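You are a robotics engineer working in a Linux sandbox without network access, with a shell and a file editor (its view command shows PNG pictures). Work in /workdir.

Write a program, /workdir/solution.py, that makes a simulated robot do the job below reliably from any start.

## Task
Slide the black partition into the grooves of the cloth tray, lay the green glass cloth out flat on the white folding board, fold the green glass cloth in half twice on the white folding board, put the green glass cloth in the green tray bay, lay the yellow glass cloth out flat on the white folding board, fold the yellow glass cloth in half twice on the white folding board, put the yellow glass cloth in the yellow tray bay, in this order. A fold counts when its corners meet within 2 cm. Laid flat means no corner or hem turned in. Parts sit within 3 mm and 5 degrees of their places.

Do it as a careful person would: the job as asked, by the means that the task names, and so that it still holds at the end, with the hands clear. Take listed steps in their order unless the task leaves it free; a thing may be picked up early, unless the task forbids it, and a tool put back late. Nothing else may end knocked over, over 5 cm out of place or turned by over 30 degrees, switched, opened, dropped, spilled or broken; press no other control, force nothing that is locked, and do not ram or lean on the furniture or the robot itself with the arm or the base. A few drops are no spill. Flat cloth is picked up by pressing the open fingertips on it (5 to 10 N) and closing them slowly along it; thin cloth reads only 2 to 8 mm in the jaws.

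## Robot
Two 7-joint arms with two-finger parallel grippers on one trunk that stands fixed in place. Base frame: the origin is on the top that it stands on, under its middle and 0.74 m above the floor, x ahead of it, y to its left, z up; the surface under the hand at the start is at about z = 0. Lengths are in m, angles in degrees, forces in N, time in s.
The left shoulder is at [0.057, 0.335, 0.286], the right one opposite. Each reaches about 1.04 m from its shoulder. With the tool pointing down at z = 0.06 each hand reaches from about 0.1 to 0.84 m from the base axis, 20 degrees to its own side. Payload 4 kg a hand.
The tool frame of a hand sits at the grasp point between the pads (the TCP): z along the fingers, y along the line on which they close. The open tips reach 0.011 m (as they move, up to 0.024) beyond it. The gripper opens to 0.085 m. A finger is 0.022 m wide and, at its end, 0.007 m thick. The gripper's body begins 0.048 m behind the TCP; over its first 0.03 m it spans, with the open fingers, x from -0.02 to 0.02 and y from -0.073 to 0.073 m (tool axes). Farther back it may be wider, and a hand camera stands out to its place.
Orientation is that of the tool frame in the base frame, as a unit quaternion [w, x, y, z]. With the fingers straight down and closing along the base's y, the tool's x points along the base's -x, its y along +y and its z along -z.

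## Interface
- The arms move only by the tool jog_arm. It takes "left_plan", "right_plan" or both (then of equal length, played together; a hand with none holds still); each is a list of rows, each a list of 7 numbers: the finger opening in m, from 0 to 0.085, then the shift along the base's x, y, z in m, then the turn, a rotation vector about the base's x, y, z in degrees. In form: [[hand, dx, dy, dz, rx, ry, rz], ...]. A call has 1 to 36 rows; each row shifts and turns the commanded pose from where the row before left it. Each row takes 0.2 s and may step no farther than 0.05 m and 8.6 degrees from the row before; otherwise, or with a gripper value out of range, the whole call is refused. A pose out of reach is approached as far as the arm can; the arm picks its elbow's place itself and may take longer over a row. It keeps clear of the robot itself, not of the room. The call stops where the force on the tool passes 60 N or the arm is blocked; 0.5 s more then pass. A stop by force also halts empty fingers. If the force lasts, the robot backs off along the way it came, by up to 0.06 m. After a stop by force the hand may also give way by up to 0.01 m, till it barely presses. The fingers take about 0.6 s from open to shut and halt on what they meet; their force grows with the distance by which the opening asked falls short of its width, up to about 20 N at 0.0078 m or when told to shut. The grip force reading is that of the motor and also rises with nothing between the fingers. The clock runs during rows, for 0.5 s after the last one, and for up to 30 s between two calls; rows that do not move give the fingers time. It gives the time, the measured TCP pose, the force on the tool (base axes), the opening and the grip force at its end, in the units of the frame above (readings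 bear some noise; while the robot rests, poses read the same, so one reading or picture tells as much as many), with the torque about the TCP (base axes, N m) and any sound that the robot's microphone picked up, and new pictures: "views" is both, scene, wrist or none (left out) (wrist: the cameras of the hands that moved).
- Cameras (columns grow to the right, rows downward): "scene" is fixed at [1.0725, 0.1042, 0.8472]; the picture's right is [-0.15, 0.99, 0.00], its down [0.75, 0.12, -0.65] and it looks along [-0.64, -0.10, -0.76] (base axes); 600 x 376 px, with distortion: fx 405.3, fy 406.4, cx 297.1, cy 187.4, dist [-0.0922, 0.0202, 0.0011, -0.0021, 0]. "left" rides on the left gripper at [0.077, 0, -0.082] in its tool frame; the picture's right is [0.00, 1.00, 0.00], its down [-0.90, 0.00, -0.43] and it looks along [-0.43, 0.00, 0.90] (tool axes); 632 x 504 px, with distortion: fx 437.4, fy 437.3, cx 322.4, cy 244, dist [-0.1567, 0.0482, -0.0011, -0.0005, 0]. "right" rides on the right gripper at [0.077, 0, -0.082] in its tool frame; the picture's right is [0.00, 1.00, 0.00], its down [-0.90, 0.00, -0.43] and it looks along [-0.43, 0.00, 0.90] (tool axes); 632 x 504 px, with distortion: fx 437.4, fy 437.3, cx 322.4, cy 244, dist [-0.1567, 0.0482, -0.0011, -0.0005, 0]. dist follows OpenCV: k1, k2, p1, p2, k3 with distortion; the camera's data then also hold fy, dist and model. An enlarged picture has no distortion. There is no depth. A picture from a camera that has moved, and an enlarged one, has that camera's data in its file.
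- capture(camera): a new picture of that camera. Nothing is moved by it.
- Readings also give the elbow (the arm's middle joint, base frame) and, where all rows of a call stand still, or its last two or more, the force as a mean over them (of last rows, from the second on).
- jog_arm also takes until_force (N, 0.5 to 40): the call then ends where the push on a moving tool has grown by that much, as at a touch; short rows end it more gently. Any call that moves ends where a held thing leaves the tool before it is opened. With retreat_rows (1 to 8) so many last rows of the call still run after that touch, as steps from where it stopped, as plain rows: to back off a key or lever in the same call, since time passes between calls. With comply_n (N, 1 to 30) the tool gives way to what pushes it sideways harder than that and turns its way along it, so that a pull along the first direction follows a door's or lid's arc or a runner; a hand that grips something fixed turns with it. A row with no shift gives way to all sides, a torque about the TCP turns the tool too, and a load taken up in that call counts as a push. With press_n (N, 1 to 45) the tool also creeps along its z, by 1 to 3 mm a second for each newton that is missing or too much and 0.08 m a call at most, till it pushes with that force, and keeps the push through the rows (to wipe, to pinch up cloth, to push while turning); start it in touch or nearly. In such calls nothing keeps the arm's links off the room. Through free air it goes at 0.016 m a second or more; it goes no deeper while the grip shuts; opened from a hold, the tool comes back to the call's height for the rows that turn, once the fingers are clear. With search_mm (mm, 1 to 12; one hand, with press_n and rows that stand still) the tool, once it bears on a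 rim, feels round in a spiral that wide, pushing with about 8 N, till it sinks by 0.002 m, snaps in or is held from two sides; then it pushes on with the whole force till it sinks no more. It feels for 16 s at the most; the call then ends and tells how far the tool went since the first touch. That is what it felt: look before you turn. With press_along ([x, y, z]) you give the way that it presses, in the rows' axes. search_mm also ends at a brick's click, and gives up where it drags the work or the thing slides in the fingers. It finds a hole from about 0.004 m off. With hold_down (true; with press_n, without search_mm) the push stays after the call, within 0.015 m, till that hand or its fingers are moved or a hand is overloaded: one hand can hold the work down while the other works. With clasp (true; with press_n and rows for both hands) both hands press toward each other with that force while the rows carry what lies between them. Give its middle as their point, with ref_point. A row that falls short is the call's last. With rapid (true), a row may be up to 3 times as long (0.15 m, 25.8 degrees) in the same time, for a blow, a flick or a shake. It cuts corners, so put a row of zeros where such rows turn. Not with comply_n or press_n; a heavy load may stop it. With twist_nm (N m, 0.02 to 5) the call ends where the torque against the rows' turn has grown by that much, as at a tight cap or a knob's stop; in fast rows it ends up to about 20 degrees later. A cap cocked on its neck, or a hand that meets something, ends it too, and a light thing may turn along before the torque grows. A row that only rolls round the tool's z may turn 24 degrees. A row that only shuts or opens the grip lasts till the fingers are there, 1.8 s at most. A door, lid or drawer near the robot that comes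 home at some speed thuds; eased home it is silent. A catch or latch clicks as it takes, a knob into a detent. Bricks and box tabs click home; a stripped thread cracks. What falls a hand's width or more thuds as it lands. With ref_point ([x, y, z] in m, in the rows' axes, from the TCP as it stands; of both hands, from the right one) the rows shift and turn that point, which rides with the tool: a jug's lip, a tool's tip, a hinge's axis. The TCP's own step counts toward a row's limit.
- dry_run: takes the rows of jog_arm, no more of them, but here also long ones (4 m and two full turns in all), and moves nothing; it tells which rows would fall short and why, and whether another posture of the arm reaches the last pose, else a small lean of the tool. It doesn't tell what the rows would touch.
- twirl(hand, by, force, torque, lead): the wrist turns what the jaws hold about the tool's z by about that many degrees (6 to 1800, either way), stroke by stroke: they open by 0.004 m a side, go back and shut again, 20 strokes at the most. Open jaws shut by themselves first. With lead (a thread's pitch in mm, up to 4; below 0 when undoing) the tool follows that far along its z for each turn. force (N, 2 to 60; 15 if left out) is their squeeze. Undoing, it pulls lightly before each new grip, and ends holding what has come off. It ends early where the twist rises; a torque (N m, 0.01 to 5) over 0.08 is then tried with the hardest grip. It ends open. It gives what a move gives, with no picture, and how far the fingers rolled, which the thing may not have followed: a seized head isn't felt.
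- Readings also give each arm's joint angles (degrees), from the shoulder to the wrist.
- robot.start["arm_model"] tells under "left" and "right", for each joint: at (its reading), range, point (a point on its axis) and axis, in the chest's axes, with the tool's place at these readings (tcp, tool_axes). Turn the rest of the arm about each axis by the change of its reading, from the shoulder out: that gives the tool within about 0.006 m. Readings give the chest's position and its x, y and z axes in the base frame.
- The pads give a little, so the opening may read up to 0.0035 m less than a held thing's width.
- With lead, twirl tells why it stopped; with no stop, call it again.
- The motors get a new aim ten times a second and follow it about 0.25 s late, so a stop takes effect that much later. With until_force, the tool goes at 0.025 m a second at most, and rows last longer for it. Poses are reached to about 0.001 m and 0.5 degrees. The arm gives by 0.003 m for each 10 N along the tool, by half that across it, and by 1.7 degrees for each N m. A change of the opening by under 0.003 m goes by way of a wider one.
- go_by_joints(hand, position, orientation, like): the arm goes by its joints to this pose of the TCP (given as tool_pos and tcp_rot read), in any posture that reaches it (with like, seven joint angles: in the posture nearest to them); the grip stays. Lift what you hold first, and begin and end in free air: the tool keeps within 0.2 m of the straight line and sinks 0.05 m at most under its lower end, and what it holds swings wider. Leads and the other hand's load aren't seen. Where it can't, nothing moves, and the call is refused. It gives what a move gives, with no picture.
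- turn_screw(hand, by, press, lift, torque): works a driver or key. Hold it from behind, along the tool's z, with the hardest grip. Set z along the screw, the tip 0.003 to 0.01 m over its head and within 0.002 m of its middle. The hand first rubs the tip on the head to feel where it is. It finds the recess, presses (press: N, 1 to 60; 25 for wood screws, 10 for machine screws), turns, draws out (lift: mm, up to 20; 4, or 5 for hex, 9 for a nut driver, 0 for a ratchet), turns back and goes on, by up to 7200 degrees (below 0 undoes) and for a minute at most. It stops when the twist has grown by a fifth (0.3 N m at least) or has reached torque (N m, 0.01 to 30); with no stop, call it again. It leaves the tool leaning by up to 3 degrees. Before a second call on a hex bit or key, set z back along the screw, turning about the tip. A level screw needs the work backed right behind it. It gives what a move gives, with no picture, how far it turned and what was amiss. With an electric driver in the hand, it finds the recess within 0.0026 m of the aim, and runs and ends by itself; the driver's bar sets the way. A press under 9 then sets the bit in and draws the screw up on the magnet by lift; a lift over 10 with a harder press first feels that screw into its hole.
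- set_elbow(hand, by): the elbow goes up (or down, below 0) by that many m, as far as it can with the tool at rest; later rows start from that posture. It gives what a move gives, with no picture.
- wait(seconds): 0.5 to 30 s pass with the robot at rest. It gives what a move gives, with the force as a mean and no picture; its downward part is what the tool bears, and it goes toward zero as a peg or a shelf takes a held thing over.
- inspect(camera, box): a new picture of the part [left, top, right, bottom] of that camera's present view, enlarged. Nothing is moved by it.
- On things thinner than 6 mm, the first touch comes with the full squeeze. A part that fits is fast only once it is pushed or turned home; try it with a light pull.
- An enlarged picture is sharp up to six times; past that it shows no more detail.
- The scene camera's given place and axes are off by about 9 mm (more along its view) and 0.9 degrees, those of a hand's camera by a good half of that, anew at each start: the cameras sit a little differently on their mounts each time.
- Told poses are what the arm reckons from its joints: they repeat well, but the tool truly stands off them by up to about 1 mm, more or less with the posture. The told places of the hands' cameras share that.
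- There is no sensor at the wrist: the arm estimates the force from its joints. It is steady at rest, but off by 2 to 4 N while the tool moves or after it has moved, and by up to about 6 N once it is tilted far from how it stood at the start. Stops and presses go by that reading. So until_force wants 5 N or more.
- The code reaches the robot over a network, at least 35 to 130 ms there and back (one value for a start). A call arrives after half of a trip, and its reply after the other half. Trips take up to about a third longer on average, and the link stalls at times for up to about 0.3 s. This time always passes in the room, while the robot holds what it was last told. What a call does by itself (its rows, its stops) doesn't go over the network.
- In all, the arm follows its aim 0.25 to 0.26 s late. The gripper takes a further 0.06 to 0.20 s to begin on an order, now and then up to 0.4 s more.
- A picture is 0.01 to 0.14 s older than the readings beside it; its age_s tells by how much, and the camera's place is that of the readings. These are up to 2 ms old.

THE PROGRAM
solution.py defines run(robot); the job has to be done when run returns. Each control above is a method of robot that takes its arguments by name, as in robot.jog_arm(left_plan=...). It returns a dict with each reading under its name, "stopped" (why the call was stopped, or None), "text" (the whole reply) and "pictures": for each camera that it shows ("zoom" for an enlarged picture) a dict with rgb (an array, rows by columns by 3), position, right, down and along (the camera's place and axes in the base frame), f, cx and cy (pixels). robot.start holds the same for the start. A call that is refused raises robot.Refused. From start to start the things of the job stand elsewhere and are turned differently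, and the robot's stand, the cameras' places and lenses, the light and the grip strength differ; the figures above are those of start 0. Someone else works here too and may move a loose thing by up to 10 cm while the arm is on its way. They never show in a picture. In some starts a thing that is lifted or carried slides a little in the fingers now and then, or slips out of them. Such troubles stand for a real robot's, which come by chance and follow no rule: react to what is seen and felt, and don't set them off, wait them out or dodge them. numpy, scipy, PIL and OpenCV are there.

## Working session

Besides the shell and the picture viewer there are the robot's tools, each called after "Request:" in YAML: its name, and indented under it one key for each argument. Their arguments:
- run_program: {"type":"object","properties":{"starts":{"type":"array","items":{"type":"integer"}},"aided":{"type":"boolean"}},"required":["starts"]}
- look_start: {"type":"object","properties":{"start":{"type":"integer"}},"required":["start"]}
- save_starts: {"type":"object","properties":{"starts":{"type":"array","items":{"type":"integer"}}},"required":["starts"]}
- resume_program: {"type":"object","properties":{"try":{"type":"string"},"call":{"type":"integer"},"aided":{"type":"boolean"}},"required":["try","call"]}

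Start 0 reads:
clock: 0.0
left_tool_pos: [0.4802, 0.2546, 0.2382]
left_tcp_rot: [0.0, 0.0, 1.0, 0.001]
left_ft_force: [0.0, 0.0, 0.0]
left_torque: [0.0, 0.0, 0.0]
left_opening: 0.0852
left_finger_force: 0.1
left_joint angles: [-28.6, 32.0, -60.4, 94.0, 29.2, 71.3, 142.2]
left_elbow: [0.248, 0.4419, 0.646]
right_tool_pos: [0.4328, -0.1556, 0.2926]
right_tcp_rot: [0.001, 0.0, 1.0, 0.0]
right_ft_force: [0.0, 0.0, 0.0]
right_torque: [0.0, 0.0, 0.0]
right_opening: 0.0852
right_finger_force: 0.1
right_joint angles: [-4.8, 19.8, -41.1, 90.4, 13.4, 74.7, 141.8]
right_elbow: [0.1981, -0.348, 0.6831]
chest position: [0.0, 0.0001, 0.2859]
chest axes: [[1.0, 0.0, 0.0], [0.0, 1.0, 0.0], [0.0, 0.0, 1.0]]
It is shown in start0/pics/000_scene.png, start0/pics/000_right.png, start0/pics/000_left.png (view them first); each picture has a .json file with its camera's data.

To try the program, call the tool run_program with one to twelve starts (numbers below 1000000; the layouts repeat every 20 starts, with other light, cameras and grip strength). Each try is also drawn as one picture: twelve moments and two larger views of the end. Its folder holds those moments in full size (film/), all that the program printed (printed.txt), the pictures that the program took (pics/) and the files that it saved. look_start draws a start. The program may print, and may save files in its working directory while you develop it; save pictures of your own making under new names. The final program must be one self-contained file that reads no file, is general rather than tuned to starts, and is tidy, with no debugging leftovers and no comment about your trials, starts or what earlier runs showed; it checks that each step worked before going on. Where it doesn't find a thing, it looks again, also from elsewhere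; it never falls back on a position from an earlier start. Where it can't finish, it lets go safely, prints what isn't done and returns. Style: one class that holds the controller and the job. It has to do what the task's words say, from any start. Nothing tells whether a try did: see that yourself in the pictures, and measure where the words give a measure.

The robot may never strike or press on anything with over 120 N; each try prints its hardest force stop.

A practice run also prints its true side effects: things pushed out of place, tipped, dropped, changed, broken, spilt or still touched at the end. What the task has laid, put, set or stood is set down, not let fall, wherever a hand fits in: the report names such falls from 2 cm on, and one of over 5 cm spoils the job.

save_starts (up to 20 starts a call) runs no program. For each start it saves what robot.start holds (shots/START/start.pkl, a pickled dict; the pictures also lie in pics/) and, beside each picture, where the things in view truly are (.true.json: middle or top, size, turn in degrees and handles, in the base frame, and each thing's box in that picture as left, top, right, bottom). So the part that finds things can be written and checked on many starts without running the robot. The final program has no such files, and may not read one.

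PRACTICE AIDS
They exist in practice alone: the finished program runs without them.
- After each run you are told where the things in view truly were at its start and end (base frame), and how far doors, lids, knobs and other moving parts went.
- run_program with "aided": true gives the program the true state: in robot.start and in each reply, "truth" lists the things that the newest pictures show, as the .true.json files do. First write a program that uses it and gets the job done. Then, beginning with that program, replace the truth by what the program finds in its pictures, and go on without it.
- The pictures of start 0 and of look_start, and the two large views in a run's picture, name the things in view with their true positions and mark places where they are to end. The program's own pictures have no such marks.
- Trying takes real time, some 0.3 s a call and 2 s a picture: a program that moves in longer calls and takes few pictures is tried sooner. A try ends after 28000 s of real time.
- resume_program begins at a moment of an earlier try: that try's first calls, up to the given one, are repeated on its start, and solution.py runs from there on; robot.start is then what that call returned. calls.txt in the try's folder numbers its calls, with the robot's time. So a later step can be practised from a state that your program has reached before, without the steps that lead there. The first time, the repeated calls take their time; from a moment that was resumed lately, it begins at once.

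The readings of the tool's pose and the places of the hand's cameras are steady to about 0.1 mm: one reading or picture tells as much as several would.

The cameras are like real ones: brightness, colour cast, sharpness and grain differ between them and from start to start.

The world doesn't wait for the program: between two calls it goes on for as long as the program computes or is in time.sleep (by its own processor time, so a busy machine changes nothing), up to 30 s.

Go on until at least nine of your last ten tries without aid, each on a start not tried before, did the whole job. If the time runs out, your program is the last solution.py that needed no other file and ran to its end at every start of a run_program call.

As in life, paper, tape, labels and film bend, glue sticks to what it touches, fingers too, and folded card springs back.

```bash
cd /workdir; ls -laR . | head -50; cat start0/pics/*.json; nproc; free -g; python3 -V
```

```text
.:
total 16
drwxr-xr-x  4 agent agent 4096 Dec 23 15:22 .
drwxr-xr-x 22 root  root  4096 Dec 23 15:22 ..
drwxr-xr-x  2 agent agent 4096 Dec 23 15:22 pics
drwxr-xr-x  3 agent agent 4096 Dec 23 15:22 start0

./pics:
total 8
drwxr-xr-x 2 agent agent 4096 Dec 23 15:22 .
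drwxr-xr-x 4 agent agent 4096 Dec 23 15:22 ..

./start0:
total 12
drwxr-xr-x 3 agent agent 4096 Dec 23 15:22 .
drwxr-xr-x 4 agent agent 4096 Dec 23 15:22 ..
drwxr-xr-x 2 agent agent 4096 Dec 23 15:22 pics

./start0/pics:
total 1052
drwxr-xr-x 2 agent agent   4096 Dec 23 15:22 .
drwxr-xr-x 3 agent agent   4096 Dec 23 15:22 ..
-rw-r--r-- 1 agent agent    275 Jan  1  1970 000_left.json
-rw-r--r-- 1 agent agent 363709 Jan  1  1970 000_left.png
-rw-r--r-- 1 agent agent    275 Jan  1  1970 000_right.json
-rw-r--r-- 1 agent agent 391384 Jan  1  1970 000_right.png
-rw-r--r-- 1 agent agent    276 Jan  1  1970 000_scene.json
-rw-r--r-- 1 agent agent 298821 Jan  1  1970 000_scene.png
{"position": [0.4033, 0.2538, 0.3198], "right": [-0.0017, 1.0, 0.0003], "down": [0.9026, 0.0014, 0.4304], "along": [0.4304, 0.0009, -0.9026], "f": 437.4, "cx": 322.4, "cy": 244.0, "fy": 437.3, "dist": [-0.1567, 0.0482, -0.0011, -0.0005, 0], "model": "radial", "age_s": 0.085}{"position": [0.3569, -0.1559, 0.3745], "right": [-0.0011, 1.0, -0.0005], "down": [0.9022, 0.0012, 0.4314], "along": [0.4314, -0.0, -0.9022], "f": 437.4, "cx": 322.4, "cy": 244.0, "fy": 437.3, "dist": [-0.1567, 0.0482, -0.0011, -0.0005, 0], "model": "radial", "age_s": 0.078}{"position": [1.0725, 0.1042, 0.8472], "right": [-0.1545, 0.988, 0.0], "down": [0.7513, 0.1175, -0.6494], "along": [-0.6416, -0.1004, -0.7604], "f": 405.3, "cx": 297.1, "cy": 187.4, "fy": 406.4, "dist": [-0.0922, 0.0202, 0.0011, -0.0021, 0], "model": "radial", "age_s": 0.096}2
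               total        used        free      shared  buff/cache   available
Mem:               3           0           3           0           0           3
Swap:              0           0           0
Python 3.13.15
```

View /workdir/start0/pics/000_scene.png

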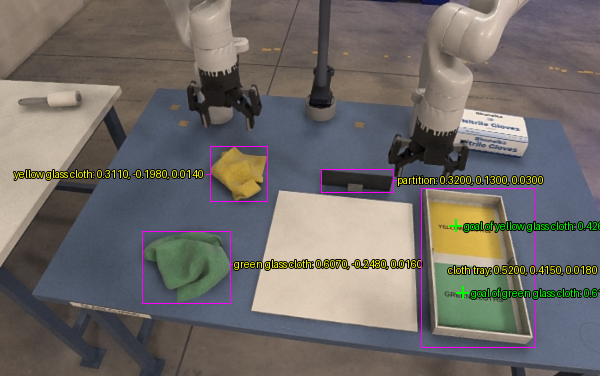

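View /workdir/start0/pics/000_left.png

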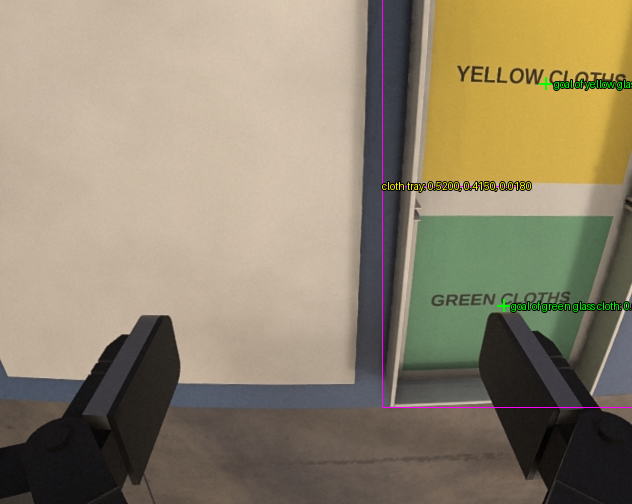

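View /workdir/start0/pics/000_right.png

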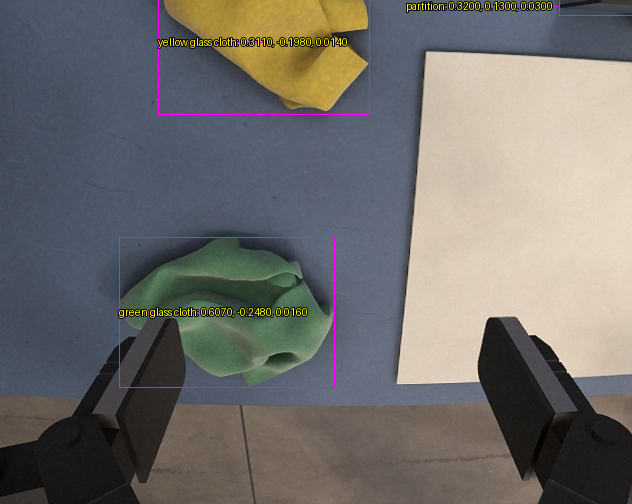

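Request:
save_starts:
  starts: [0,1,2,3,4,5,6,7,8,9,10,11,12,13,14,15,16,17,18,19]

```text
shots/0: start.pkl, pics/000_scene.true.json, pics/000_right.true.json, pics/000_left.true.json
shots/1: start.pkl, pics/000_scene.true.json, pics/000_right.true.json, pics/000_left.true.json
shots/2: start.pkl, pics/000_scene.true.json, pics/000_right.true.json, pics/000_left.true.json
shots/3: start.pkl, pics/000_scene.true.json, pics/000_right.true.json, pics/000_left.true.json
shots/4: start.pkl, pics/000_scene.true.json, pics/000_right.true.json, pics/000_left.true.json
shots/5: start.pkl, pics/000_scene.true.json, pics/000_right.true.json, pics/000_left.true.json
shots/6: start.pkl, pics/000_scene.true.json, pics/000_right.true.json, pics/000_left.true.json
shots/7: start.pkl, pics/000_scene.true.json, pics/000_right.true.json, pics/000_left.true.json
shots/8: start.pkl, pics/000_scene.true.json, pics/000_right.true.json, pics/000_left.true.json
shots/9: start.pkl, pics/000_scene.true.json, pics/000_right.true.json, pics/000_left.true.json
shots/10: start.pkl, pics/000_scene.true.json, pics/000_right.true.json, pics/000_left.true.json
shots/11: start.pkl, pics/000_scene.true.json, pics/000_right.true.json, pics/000_left.true.json
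shots/12: start.pkl, pics/000_scene.true.json, pics/000_right.true.json, pics/000_left.true.json
shots/13: start.pkl, pics/000_scene.true.json, pics/000_right.true.json, pics/000_left.true.json
shots/14: start.pkl, pics/000_scene.true.json, pics/000_right.true.json, pics/000_left.true.json
shots/15: start.pkl, pics/000_scene.true.json, pics/000_right.true.json, pics/000_left.true.json
shots/16: start.pkl, pics/000_scene.true.json, pics/000_right.true.json, pics/000_left.true.json
shots/17: start.pkl, pics/000_scene.true.json, pics/000_right.true.json, pics/000_left.true.json
shots/18: start.pkl, pics/000_scene.true.json, pics/000_right.true.json, pics/000_left.true.json
shots/19: start.pkl, pics/000_scene.true.json, pics/000_right.true.json, pics/000_left.true.json
```

```bash
cd /workdir; ls -R shots/0; cat shots/0/pics/000_scene.true.json; echo; python3 -c "
import pickle
d=pickle.load(open('shots/0/start.pkl','rb'))
for k,v in d.items():
    if k=='pictures':
        for c,p in v.items(): print(c,{a:(b if a!='rgb' else b.shape) for a,b in p.items()})
    else: print(k,':',v)
"; pip list 2>/dev/null
```

```text
shots/0:
pics
start.pkl

shots/0/pics:
000_left.json
000_left.png
000_left.true.json
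000_right.json
000_right.png
000_right.true.json
000_scene.json
000_scene.png
000_scene.true.json
{"time_s": 0.0, "things": [{"name": "partition", "centre": [0.32, 0.13, 0.03], "size": [0.19, 0.003, 0.06], "yaw": 90.0, "tilt": 0, "foot_top_z": [0.0, 0.06], "box": [321, 169, 393, 192]}, {"name": "green glass cloth", "centre": [0.607, -0.248, 0.016], "corners": [[0.526, -0.239, 0.001], [0.597, -0.372, 0.004], [0.715, -0.244, 0.001], [0.619, -0.149, 0.002]], "top_z": 0.058, "own_corners": [[0.598, -0.269, 0.001], [0.715, -0.244, 0.001], [0.599, -0.246, 0.003], [0.593, -0.234, 0.003]], "lies_open": 0.36, "box": [142, 231, 230, 303]}, {"name": "white folding board", "top": [0.535, 0.105, 0.005], "size": [0.356, 0.346], "yaw": 90.0}, {"name": "green tray bay", "top": [0.614, 0.415, 0.004], "size": [0.188, 0.182], "yaw": 90.0}, {"name": "yellow glass cloth", "centre": [0.311, -0.198, 0.014], "corners": [[0.23, -0.135, 0.001], [0.24, -0.27, 0.009], [0.328, -0.278, 0.018], [0.407, -0.156, 0.023]], "top_z": 0.053, "own_corners": [[0.235, -0.152, 0.003], [0.354, -0.139, 0.001], [0.225, -0.219, 0.001], [0.23, -0.135, 0.001]], "lies_open": 0.29, "box": [210, 146, 267, 201]}, {"name": "yellow tray bay", "top": [0.426, 0.415, 0.004], "size": [0.188, 0.182], "yaw": 90.0}, {"name": "cloth tray", "centre": [0.52, 0.415, 0.018], "size": [0.2, 0.38, 0.036], "yaw": 90.0, "tilt": 0, "foot_top_z": [0.0, 0.036], "box": [421, 188, 535, 347]}]}
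stopped : None
text : clock: 0.0
left_tool_pos: [0.4802, 0.2546, 0.2382]
left_tcp_rot: [0.0, 0.0, 1.0, 0.001]
left_ft_force: [0.0, 0.0, 0.0]
left_torque: [0.0, 0.0, 0.0]
left_opening: 0.0852
left_finger_force: 0.1
left_joint angles: [-28.6, 32.0, -60.4, 94.0, 29.2, 71.3, 142.2]
left_elbow: [0.248, 0.4419, 0.646]
right_tool_pos: [0.4328, -0.1556, 0.2926]
right_tcp_rot: [0.001, 0.0, 1.0, 0.0]
right_ft_force: [0.0, 0.0, 0.0]
right_torque: [0.0, 0.0, 0.0]
right_opening: 0.0852
right_finger_force: 0.1
right_joint angles: [-4.8, 19.8, -41.1, 90.4, 13.4, 74.7, 141.8]
right_elbow: [0.1981, -0.348, 0.6831]
chest position: [0.0, 0.0001, 0.2859]
chest axes: [[1.0, 0.0, 0.0], [0.0, 1.0, 0.0], [0.0, 0.0, 1.0]]
clock : 0.0
left_tool_pos : [0.4802, 0.2546, 0.2382]
left_tcp_rot : [0.0, 0.0, 1.0, 0.001]
left_ft_force : [0.0, 0.0, 0.0]
left_torque : [0.0, 0.0, 0.0]
left_opening : 0.0852
left_finger_force : 0.1
left_joint angles : [-28.6, 32.0, -60.4, 94.0, 29.2, 71.3, 142.2]
left_elbow : [0.248, 0.4419, 0.646]
right_tool_pos : [0.4328, -0.1556, 0.2926]
right_tcp_rot : [0.001, 0.0, 1.0, 0.0]
right_ft_force : [0.0, 0.0, 0.0]
right_torque : [0.0, 0.0, 0.0]
right_opening : 0.0852
right_finger_force : 0.1
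right_joint angles : [-4.8, 19.8, -41.1, 90.4, 13.4, 74.7, 141.8]
right_elbow : [0.1981, -0.348, 0.6831]
chest position : [0.0, 0.0001, 0.2859]
chest axes : [[1.0, 0.0, 0.0], [0.0, 1.0, 0.0], [0.0, 0.0, 1.0]]
scene {'position': array([1.0725, 0.1042, 0.8472]), 'right': array([-0.1545,  0.988 ,  0.    ]), 'down': array([ 0.7513,  0.1175, -0.6494]), 'along': array([-0.6416, -0.1004, -0.7604]), 'f': 405.3, 'cx': 297.1, 'cy': 187.4, 'fy': 406.4, 'dist': array([-0.0922,  0.0202,  0.0011, -0.0021,  0.    ]), 'model': 'radial', 'age_s': 0.096, 'rgb': (376, 600, 3)}
right {'position': array([ 0.3569, -0.1559,  0.3745]), 'right': array([-1.1e-03,  1.0e+00, -5.0e-04]), 'down': array([0.9022, 0.0012, 0.4314]), 'along': array([ 0.4314, -0.    , -0.9022]), 'f': 437.4, 'cx': 322.4, 'cy': 244.0, 'fy': 437.3, 'dist': array([-0.1567,  0.0482, -0.0011, -0.0005,  0.    ]), 'model': 'radial', 'age_s': 0.078, 'rgb': (504, 632, 3)}
left {'position': array([0.4033, 0.2538, 0.3198]), 'right': array([-1.7e-03,  1.0e+00,  3.0e-04]), 'down': array([0.9026, 0.0014, 0.4304]), 'along': array([ 4.304e-01,  9.000e-04, -9.026e-01]), 'f': 437.4, 'cx': 322.4, 'cy': 244.0, 'fy': 437.3, 'dist': array([-0.1567,  0.0482, -0.0011, -0.0005,  0.    ]), 'model': 'radial', 'age_s': 0.085, 'rgb': (504, 632, 3)}
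arm_model : {'left': {'at': [-28.56, 32.0, -60.43, 94.05, 29.17, 71.33, 142.2], 'range': [[-175.0, 175.0], [-126.0, 126.0], [-175.0, 175.0], [2.0, 145.0], [-175.0, 175.0], [-117.0, 117.0], [-175.0, 175.0]], 'point': [[0.06, 0.33, -0.1283], [0.0574, 0.3347, 0.0], [0.1523, 0.3936, 0.1784], [0.2476, 0.4419, 0.3598], [0.401, 0.316, 0.2959], [0.4802, 0.2543, 0.2619], [0.4801, 0.2544, 0.0945]], 'axis': [[0.0, 0.0, -1.0], [-0.4781, 0.8783, 0.0], [0.4654, 0.2534, 0.8481], [0.4119, 0.7861, -0.4609], [0.7486, -0.5803, -0.3207], [0.6129, 0.7902, 0.0009], [0.0001, 0.001, -1.0]], 'slides': [False, False, False, False, False, False, False], 'tcp': [0.4801, 0.2545, -0.0476], 'tool_axes': [[-1.0, 0.0, -0.0001], [0.0, 1.0, 0.001], [0.0001, 0.001, -1.0]]}, 'right': {'at': [-4.76, 19.82, -41.06, 90.41, 13.39, 74.75, 141.82], 'range': [[-175.0, 175.0], [-126.0, 126.0], [-175.0, 175.0], [2.0, 145.0], [-175.0, 175.0], [-117.0, 117.0], [-175.0, 175.0]], 'point': [[0.06, -0.33, -0.1283], [0.0596, -0.3354, 0.0], [0.1301, -0.3476, 0.198], [0.1976, -0.3484, 0.3973], [0.3523, -0.2191, 0.3441], [0.4326, -0.1558, 0.3163], [0.4327, -0.1557, 0.1488]], 'axis': [[0.0, 0.0, 1.0], [0.0829, 0.9966, 0.0], [-0.3378, 0.0281, -0.9408], [-0.5533, 0.8027, 0.2227], [-0.759, -0.5959, 0.2623], [-0.6177, 0.7864, -0.0008], [-0.0011, 0.0001, 1.0]], 'slides': [False, False, False, False, False, False, False], 'tcp': [0.4328, -0.1557, 0.0068], 'tool_axes': [[-1.0, 0.0005, -0.0011], [0.0005, 1.0, -0.0001], [0.0011, -0.0001, -1.0]]}}
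```

```bash
cd /workdir; python3 -c "
import pickle, numpy as np, cv2
ims=[]
for s in range(20):
    d=pickle.load(open(f'shots/{s}/start.pkl','rb'))
    im=d['pictures']['scene']['rgb'][:,:,::-1].copy()
    im=cv2.resize(im,(600,376))
    cv2.putText(im,str(s),(5,25),0,0.9,(0,0,255),2)
    ims.append(im)
for k in range(2):
    sub=ims[k*10:k*10+10]+[np.zeros_like(ims[0])]*2
    cv2.imwrite(f'pics/m{k}.png',np.vstack([np.hstack(sub[i*3:i*3+3]) for i in range(4)]))
"
```

```text
(no output)
```

View /workdir/pics/m0.png

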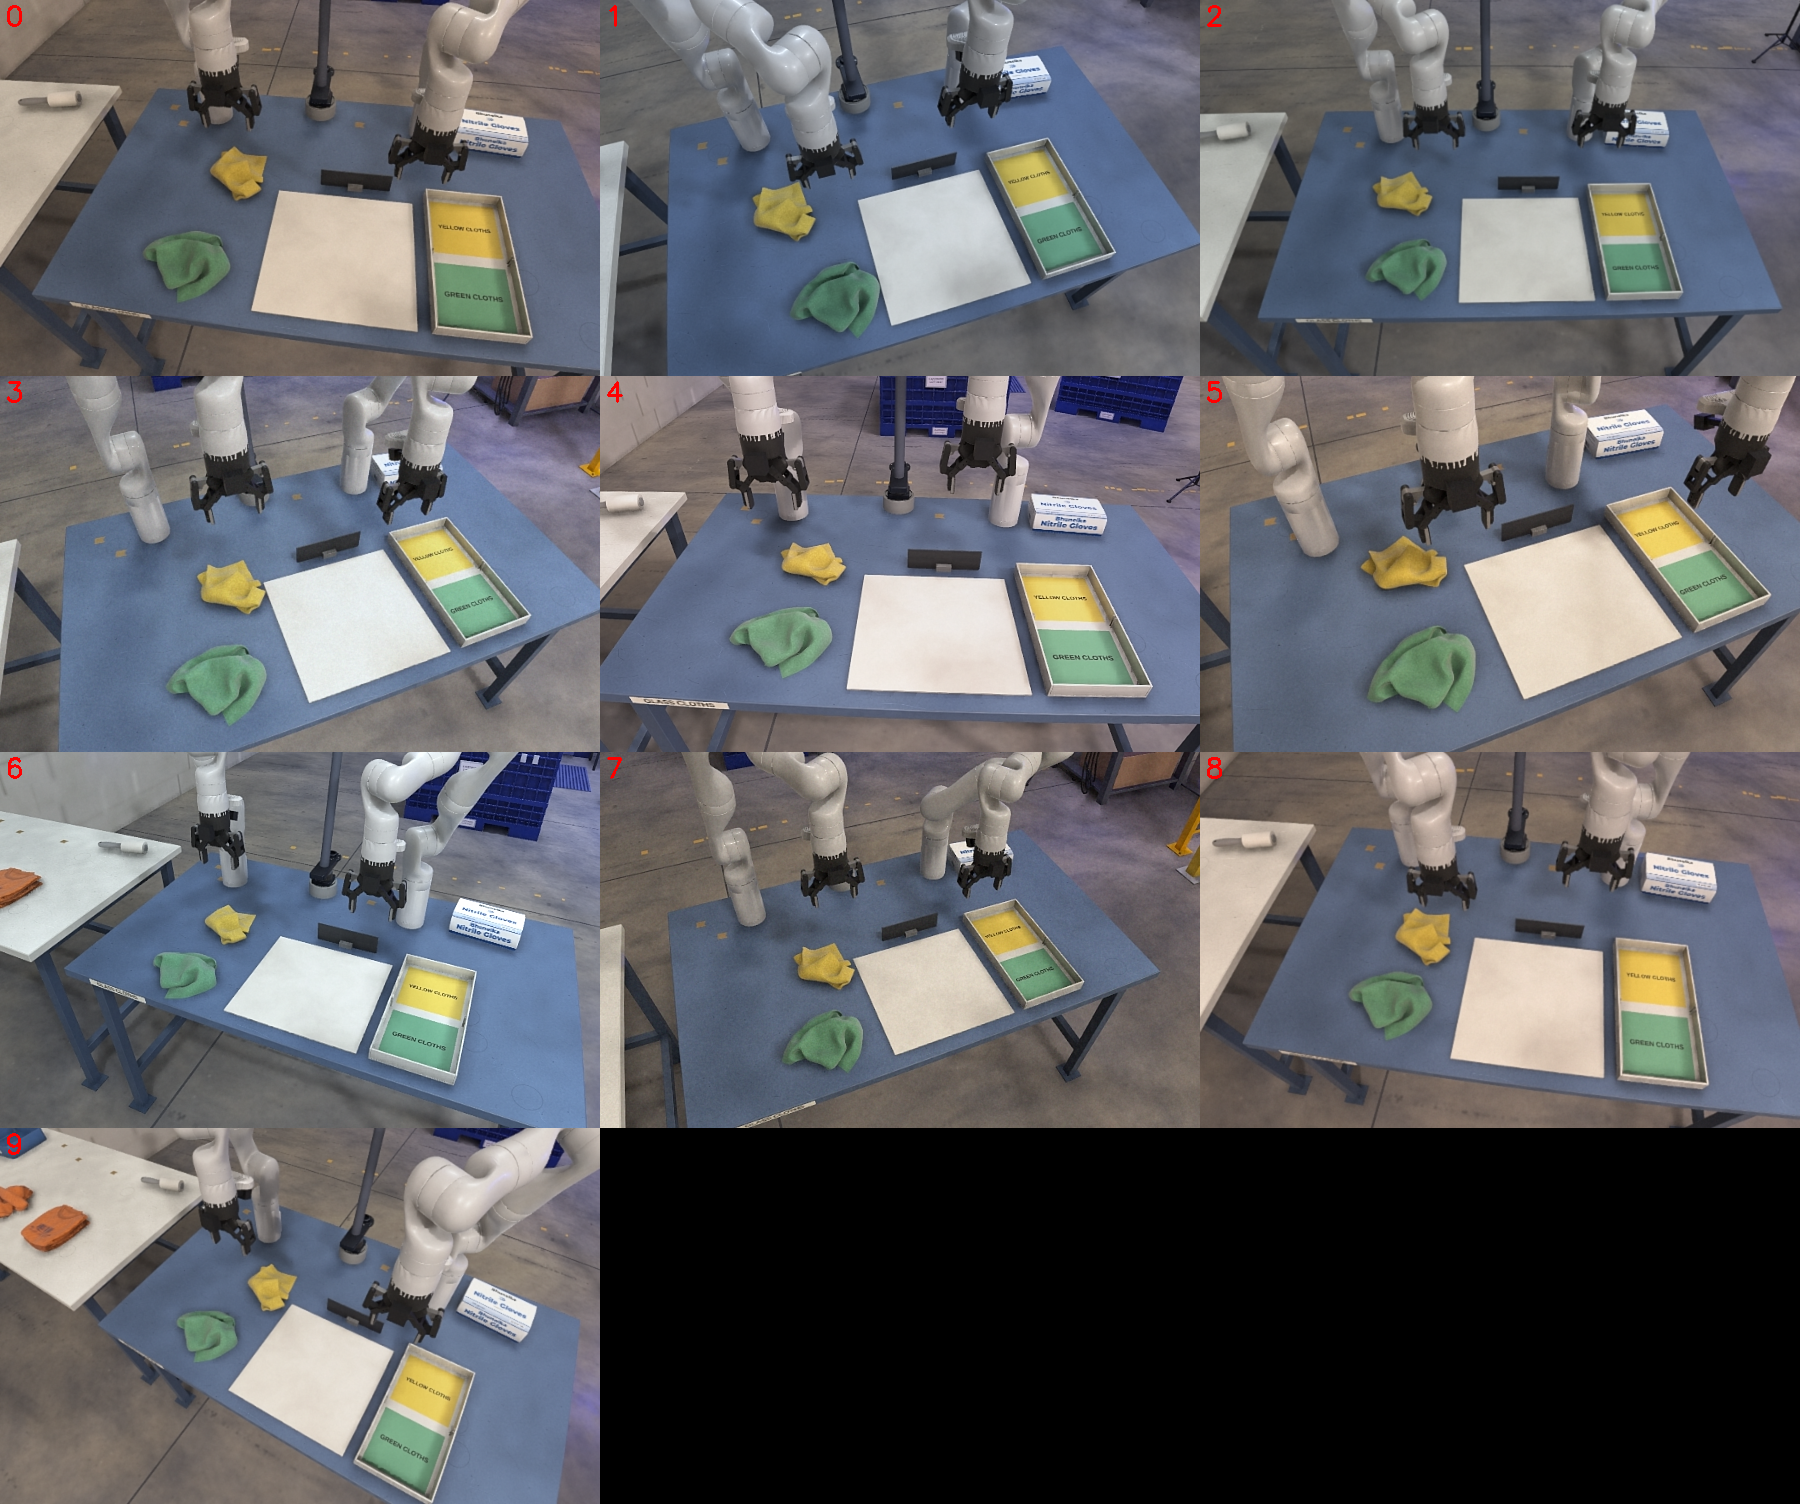

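View /workdir/pics/m1.png

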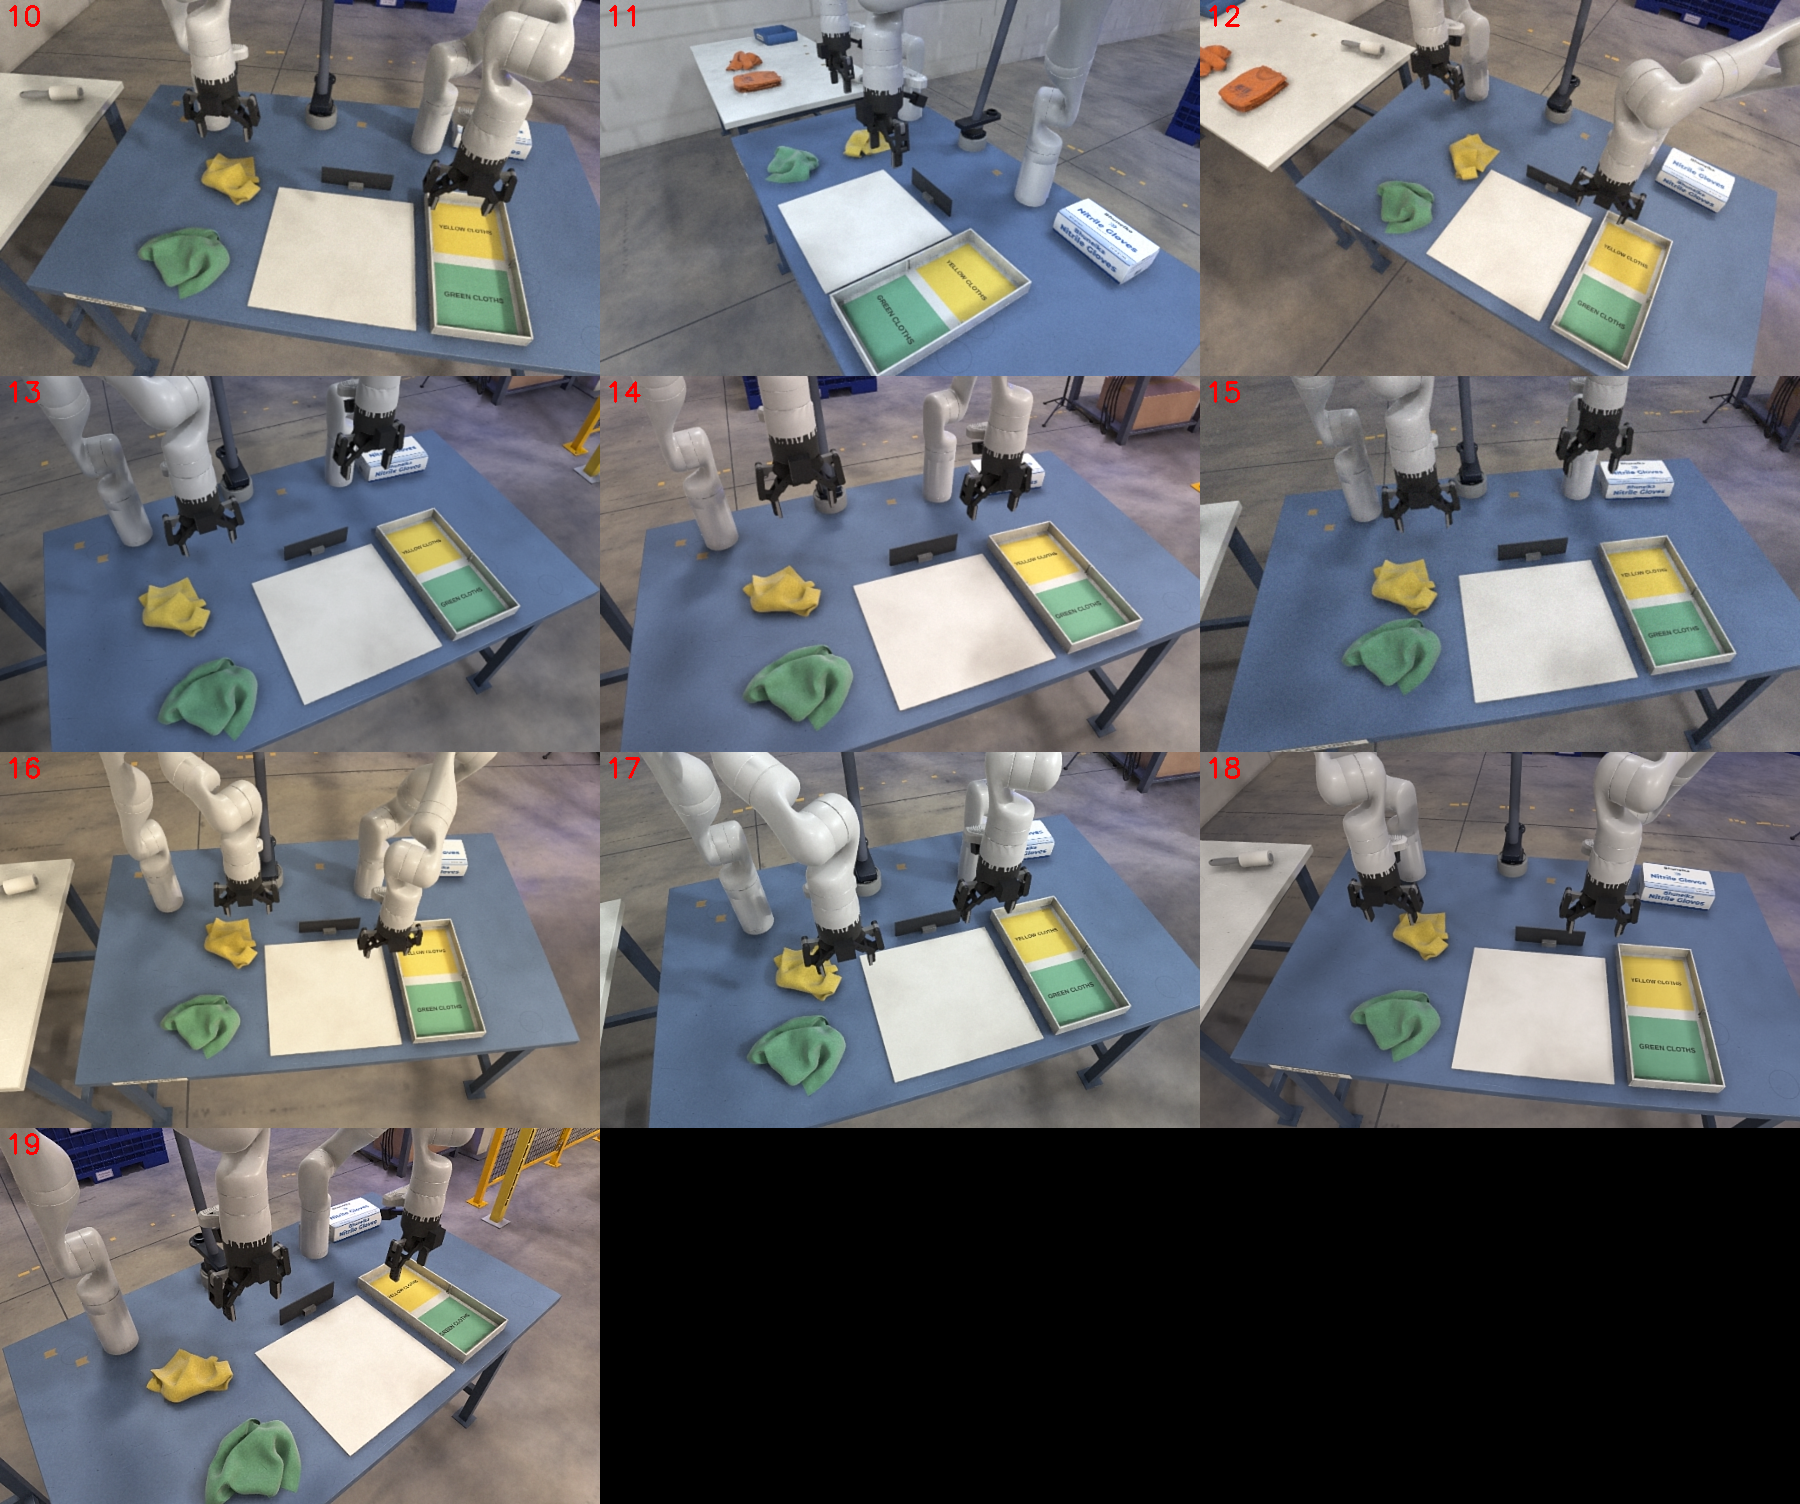

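```bash
cd /workdir; python3 -c "
import json,pickle
for s in range(20):
    t=json.load(open(f'shots/{s}/pics/000_scene.true.json'))['things']
    d=pickle.load(open(f'shots/{s}/start.pkl','rb'))
    print('==',s,'L',d['left_tool_pos'],'R',d['right_tool_pos'],'cam',d['pictures']['scene']['position'], d['chest position'])
    for x in t:
        n=x['name']
        if 'glass' in n: print('  ',n[:6],x['centre'],x['top_z'],x['lies_open'])
        elif 'bay' in n: print('  ',n[:6],'bay',x['top'],x['size'],x['yaw'])
        else: print('  ',n[:12],x.get('centre',x.get('top')),x['size'],x['yaw'])
"; python3 -c "
import numpy,scipy,cv2,PIL;print(numpy.__version__,scipy.__version__,cv2.__version__,PIL.__version__)"; python3 -c "import matplotlib"; python3 -c "import mujoco"; which gcc g++ cc clang
```

```text
== 0 L [0.4802, 0.2546, 0.2382] R [0.4328, -0.1556, 0.2926] cam [1.0725 0.1042 0.8472] [0.0, 0.0001, 0.2859]
   partition [0.32, 0.13, 0.03] [0.19, 0.003, 0.06] 90.0
   green  [0.607, -0.248, 0.016] 0.058 0.36
   white foldin [0.535, 0.105, 0.005] [0.356, 0.346] 90.0
   green  bay [0.614, 0.415, 0.004] [0.188, 0.182] 90.0
   yellow [0.311, -0.198, 0.014] 0.053 0.29
   yellow bay [0.426, 0.415, 0.004] [0.188, 0.182] 90.0
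   cloth tray [0.52, 0.415, 0.018] [0.2, 0.38, 0.036] 90.0
== 1 L [0.4202, 0.1865, 0.3305] R [0.4418, -0.1274, 0.2657] cam [ 0.9086 -0.1101  0.9593] [0.0001, -0.0, 0.2859]
   partition [0.32, 0.13, 0.03] [0.19, 0.003, 0.06] 90.0
   green  [0.609, -0.178, 0.016] 0.058 0.36
   white foldin [0.535, 0.105, 0.005] [0.356, 0.346] 90.0
   green  bay [0.614, 0.415, 0.004] [0.188, 0.182] 90.0
   yellow [0.338, -0.277, 0.014] 0.053 0.3
   yellow bay [0.426, 0.415, 0.004] [0.188, 0.182] 90.0
   cloth tray [0.52, 0.415, 0.018] [0.2, 0.38, 0.036] 90.0
== 2 L [0.468, 0.2767, 0.3445] R [0.4431, -0.1241, 0.3181] cam [1.2852 0.0085 1.1271] [0.0001, 0.0002, 0.2858]
   partition [0.32, 0.13, 0.03] [0.19, 0.003, 0.06] 90.0
   green  [0.601, -0.212, 0.016] 0.058 0.36
   white foldin [0.535, 0.105, 0.005] [0.356, 0.346] 90.0
   green  bay [0.614, 0.415, 0.004] [0.188, 0.182] 90.0
   yellow [0.342, -0.263, 0.014] 0.053 0.3
   yellow bay [0.426, 0.415, 0.004] [0.188, 0.182] 90.0
   cloth tray [0.52, 0.415, 0.018] [0.2, 0.38, 0.036] 90.0
== 3 L [0.4945, 0.2254, 0.2728] R [0.4411, -0.1294, 0.3393] cam [ 1.0181 -0.2018  0.8424] [0.0001, -0.0001, 0.2857]
   partition [0.32, 0.13, 0.03] [0.19, 0.003, 0.06] 90.0
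   green  [0.593, -0.241, 0.016] 0.058 0.36
   white foldin [0.535, 0.105, 0.005] [0.356, 0.346] 90.0
   green  bay [0.614, 0.415, 0.004] [0.188, 0.182] 90.0
   yellow [0.347, -0.16, 0.014] 0.053 0.3
   yellow bay [0.426, 0.415, 0.004] [0.188, 0.182] 90.0
   cloth tray [0.52, 0.415, 0.018] [0.2, 0.38, 0.036] 90.0
== 4 L [0.4279, 0.1675, 0.2949] R [0.4928, -0.2299, 0.2846] cam [1.1943 0.0365 0.693 ] [-0.0001, -0.0001, 0.286]
   partition [0.32, 0.13, 0.03] [0.19, 0.003, 0.06] 90.0
   green  [0.584, -0.223, 0.016] 0.058 0.35
   white foldin [0.535, 0.105, 0.005] [0.356, 0.346] 90.0
   green  bay [0.614, 0.415, 0.004] [0.188, 0.182] 90.0
   yellow [0.319, -0.218, 0.014] 0.053 0.3
   yellow bay [0.426, 0.415, 0.004] [0.188, 0.182] 90.0
   cloth tray [0.52, 0.415, 0.018] [0.2, 0.38, 0.036] 90.0
== 5 L [0.5012, 0.377, 0.2919] R [0.4526, -0.0806, 0.3315] cam [ 0.9159 -0.1966  0.812 ] [0.0, -0.0001, 0.2859]
   partition [0.22, 0.18, 0.03] [0.19, 0.003, 0.06] 90.0
   green  [0.482, -0.175, 0.016] 0.058 0.36
   white foldin [0.435, 0.155, 0.005] [0.356, 0.346] 90.0
   green  bay [0.514, 0.465, 0.004] [0.188, 0.182] 90.0
   yellow [0.215, -0.154, 0.014] 0.053 0.3
   yellow bay [0.326, 0.465, 0.004] [0.188, 0.182] 90.0
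   cloth tray [0.42, 0.465, 0.018] [0.2, 0.38, 0.036] 90.0
== 6 L [0.4601, 0.29, 0.2695] R [0.4398, -0.1342, 0.303] cam [1.3573 0.4935 0.8838] [0.0001, -0.0002, 0.2859]
   partition [0.27, 0.18, 0.03] [0.19, 0.003, 0.06] 90.0
   green  [0.576, -0.194, 0.016] 0.058 0.36
   white foldin [0.485, 0.155, 0.005] [0.356, 0.346] 90.0
   green  bay [0.564, 0.465, 0.004] [0.188, 0.182] 90.0
   yellow [0.321, -0.201, 0.014] 0.053 0.3
   yellow bay [0.376, 0.465, 0.004] [0.188, 0.182] 90.0
   cloth tray [0.47, 0.465, 0.018] [0.2, 0.38, 0.036] 90.0
== 7 L [0.4739, 0.2653, 0.2699] R [0.4417, -0.1264, 0.339] cam [ 1.2569 -0.3023  1.0777] [-0.0001, 0.0001, 0.2858]
   partition [0.32, 0.13, 0.03] [0.19, 0.003, 0.06] 90.0
   green  [0.607, -0.227, 0.016] 0.058 0.36
   white foldin [0.535, 0.105, 0.005] [0.356, 0.346] 90.0
   green  bay [0.614, 0.415, 0.004] [0.188, 0.182] 90.0
   yellow [0.359, -0.165, 0.014] 0.053 0.3
   yellow bay [0.426, 0.415, 0.004] [0.188, 0.182] 90.0
   cloth tray [0.52, 0.415, 0.018] [0.2, 0.38, 0.036] 90.0
== 8 L [0.4187, 0.19, 0.3294] R [0.445, -0.1156, 0.2496] cam [0.9891 0.0797 0.9237] [-0.0001, -0.0001, 0.2858]
   partition [0.32, 0.13, 0.03] [0.19, 0.003, 0.06] 90.0
   green  [0.581, -0.248, 0.016] 0.058 0.36
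   white foldin [0.535, 0.105, 0.005] [0.356, 0.346] 90.0
   green  bay [0.614, 0.415, 0.004] [0.188, 0.182] 90.0
   yellow [0.372, -0.216, 0.014] 0.053 0.3
   yellow bay [0.426, 0.415, 0.004] [0.188, 0.182] 90.0
   cloth tray [0.52, 0.415, 0.018] [0.2, 0.38, 0.036] 90.0
== 9 L [0.4681, 0.2763, 0.3357] R [0.4285, -0.1679, 0.3234] cam [0.8977 0.3124 0.9158] [0.0, 0.0002, 0.2858]
   partition [0.27, 0.13, 0.03] [0.19, 0.003, 0.06] 90.0
   green  [0.536, -0.244, 0.016] 0.058 0.36
   white foldin [0.485, 0.105, 0.005] [0.356, 0.346] 90.0
   green  bay [0.564, 0.415, 0.004] [0.188, 0.182] 90.0
   yellow [0.285, -0.174, 0.014] 0.053 0.3
   yellow bay [0.376, 0.415, 0.004] [0.188, 0.182] 90.0
   cloth tray [0.47, 0.415, 0.018] [0.2, 0.38, 0.036] 90.0
== 10 L [0.5351, 0.3089, 0.2658] R [0.4344, -0.1489, 0.2876] cam [1.0476 0.1089 0.8188] [0.0, 0.0001, 0.2855]
   partition [0.27, 0.13, 0.03] [0.19, 0.003, 0.06] 90.0
   green  [0.563, -0.243, 0.016] 0.058 0.35
   white foldin [0.485, 0.105, 0.005] [0.356, 0.346] 90.0
   green  bay [0.564, 0.415, 0.004] [0.188, 0.182] 90.0
   yellow [0.297, -0.211, 0.014] 0.053 0.3
   yellow bay [0.376, 0.415, 0.004] [0.188, 0.182] 90.0
   cloth tray [0.47, 0.415, 0.018] [0.2, 0.38, 0.036] 90.0
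== 11 L [0.5138, 0.2662, 0.2611] R [0.4491, -0.0985, 0.2856] cam [0.8217 0.8209 0.6393] [0.0, -0.0001, 0.2857]
   partition [0.32, 0.18, 0.03] [0.19, 0.003, 0.06] 90.0
   green  [0.604, -0.205, 0.016] 0.058 0.36
   white foldin [0.535, 0.155, 0.005] [0.356, 0.346] 90.0
   green  bay [0.614, 0.465, 0.004] [0.188, 0.182] 90.0
   yellow [0.33, -0.2, 0.014] 0.053 0.3
   yellow bay [0.426, 0.465, 0.004] [0.188, 0.182] 90.0
   cloth tray [0.52, 0.465, 0.018] [0.2, 0.38, 0.036] 90.0
== 12 L [0.512, 0.297, 0.2786] R [0.4197, -0.1879, 0.3261] cam [0.9545 0.3166 0.9109] [-0.0001, 0.0002, 0.2857]
   partition [0.32, 0.13, 0.03] [0.19, 0.003, 0.06] 90.0
   green  [0.614, -0.227, 0.016] 0.058 0.36
   white foldin [0.535, 0.105, 0.005] [0.356, 0.346] 90.0
   green  bay [0.614, 0.415, 0.004] [0.188, 0.182] 90.0
   yellow [0.35, -0.163, 0.014] 0.053 0.3
   yellow bay [0.426, 0.415, 0.004] [0.188, 0.182] 90.0
   cloth tray [0.52, 0.415, 0.018] [0.2, 0.38, 0.036] 90.0
== 13 L [0.4216, 0.1838, 0.346] R [0.4302, -0.1618, 0.274] cam [ 0.9856 -0.2089  0.8698] [0.0001, 0.0001, 0.2858]
   partition [0.32, 0.13, 0.03] [0.19, 0.003, 0.06] 90.0
   green  [0.617, -0.251, 0.016] 0.058 0.36
   white foldin [0.535, 0.105, 0.005] [0.356, 0.346] 90.0
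   green  bay [0.614, 0.415, 0.004] [0.188, 0.182] 90.0
   yellow [0.359, -0.28, 0.014] 0.053 0.29
   yellow bay [0.426, 0.415, 0.004] [0.188, 0.182] 90.0
   cloth tray [0.52, 0.415, 0.018] [0.2, 0.38, 0.036] 90.0
== 14 L [0.4783, 0.2582, 0.2541] R [0.4462, -0.1102, 0.3319] cam [ 1.0723 -0.16    0.7742] [0.0, -0.0001, 0.2856]
   partition [0.32, 0.18, 0.03] [0.19, 0.003, 0.06] 90.0
   green  [0.588, -0.19, 0.016] 0.058 0.36
   white foldin [0.535, 0.155, 0.005] [0.356, 0.346] 90.0
   green  bay [0.614, 0.465, 0.004] [0.188, 0.182] 90.0
   yellow [0.328, -0.196, 0.014] 0.053 0.29
   yellow bay [0.426, 0.465, 0.004] [0.188, 0.182] 90.0
   cloth tray [0.52, 0.465, 0.018] [0.2, 0.38, 0.036] 90.0
== 15 L [0.4102, 0.2093, 0.3448] R [0.4396, -0.1339, 0.271] cam [ 1.0662 -0.0879  0.8336] [-0.0, -0.0001, 0.2859]
   partition [0.32, 0.13, 0.03] [0.19, 0.003, 0.06] 90.0
   green  [0.563, -0.236, 0.016] 0.058 0.35
   white foldin [0.535, 0.105, 0.005] [0.356, 0.346] 90.0
   green  bay [0.614, 0.415, 0.004] [0.188, 0.182] 90.0
   yellow [0.372, -0.217, 0.014] 0.053 0.3
   yellow bay [0.426, 0.415, 0.004] [0.188, 0.182] 90.0
   cloth tray [0.52, 0.415, 0.018] [0.2, 0.38, 0.036] 90.0
== 16 L [0.4698, 0.2729, 0.2687] R [0.373, -0.0465, 0.3425] cam [1.0355 0.0125 1.2282] [-0.0, -0.0, 0.2858]
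   partition [0.22, 0.18, 0.03] [0.19, 0.003, 0.06] 90.0
   green  [0.497, -0.204, 0.016] 0.058 0.36
   white foldin [0.435, 0.155, 0.005] [0.356, 0.346] 90.0
   green  bay [0.514, 0.465, 0.004] [0.188, 0.182] 90.0
   yellow [0.239, -0.128, 0.014] 0.052 0.3
   yellow bay [0.326, 0.465, 0.004] [0.188, 0.182] 90.0
   cloth tray [0.42, 0.465, 0.018] [0.2, 0.38, 0.036] 90.0
== 17 L [0.4266, 0.1712, 0.2815] R [0.443, -0.121, 0.2397] cam [ 0.8989 -0.1379  0.8811] [-0.0, -0.0001, 0.2859]
   partition [0.22, 0.13, 0.03] [0.19, 0.003, 0.06] 90.0
   green  [0.48, -0.259, 0.016] 0.058 0.36
   white foldin [0.435, 0.105, 0.005] [0.356, 0.346] 90.0
   green  bay [0.514, 0.415, 0.004] [0.188, 0.182] 90.0
   yellow [0.272, -0.217, 0.014] 0.053 0.3
   yellow bay [0.326, 0.415, 0.004] [0.188, 0.182] 90.0
   cloth tray [0.42, 0.415, 0.018] [0.2, 0.38, 0.036] 90.0
== 18 L [0.5047, 0.2009, 0.2703] R [0.4967, -0.2202, 0.2487] cam [1.0666 0.0722 0.8538] [0.0001, 0.0001, 0.2859]
   partition [0.32, 0.13, 0.03] [0.19, 0.003, 0.06] 90.0
   green  [0.604, -0.222, 0.016] 0.058 0.36
   white foldin [0.535, 0.105, 0.005] [0.356, 0.346] 90.0
   green  bay [0.614, 0.415, 0.004] [0.188, 0.182] 90.0
   yellow [0.323, -0.232, 0.014] 0.053 0.3
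   yellow bay [0.426, 0.415, 0.004] [0.188, 0.182] 90.0
   cloth tray [0.52, 0.415, 0.018] [0.2, 0.38, 0.036] 90.0
== 19 L [0.4912, 0.2315, 0.2392] R [0.4386, -0.1372, 0.3048] cam [ 0.8958 -0.4039  0.7889] [-0.0001, -0.0002, 0.2858]
   partition [0.27, 0.13, 0.03] [0.19, 0.003, 0.06] 90.0
   green  [0.546, -0.236, 0.016] 0.058 0.35
   white foldin [0.485, 0.105, 0.005] [0.356, 0.346] 90.0
   green  bay [0.564, 0.415, 0.004] [0.188, 0.182] 90.0
   yellow [0.279, -0.24, 0.014] 0.053 0.3
   yellow bay [0.376, 0.415, 0.004] [0.188, 0.182] 90.0
   cloth tray [0.47, 0.415, 0.018] [0.2, 0.38, 0.036] 90.0
2.3.5 1.16.1 4.12.0 12.3.0Traceback (most recent call last):
  File "<string>", line 1, in <module>
    import matplotlib
ModuleNotFoundError: No module named 'matplotlib'
which: no gcc in (/usr/local/sbin:/usr/local/bin:/usr/sbin:/usr/bin:/sbin:/bin)
which: no g++ in (/usr/local/sbin:/usr/local/bin:/usr/sbin:/usr/bin:/sbin:/bin)
which: no cc in (/usr/local/sbin:/usr/local/bin:/usr/sbin:/usr/bin:/sbin:/bin)
which: no clang in (/usr/local/sbin:/usr/local/bin:/usr/sbin:/usr/bin:/sbin:/bin)
```

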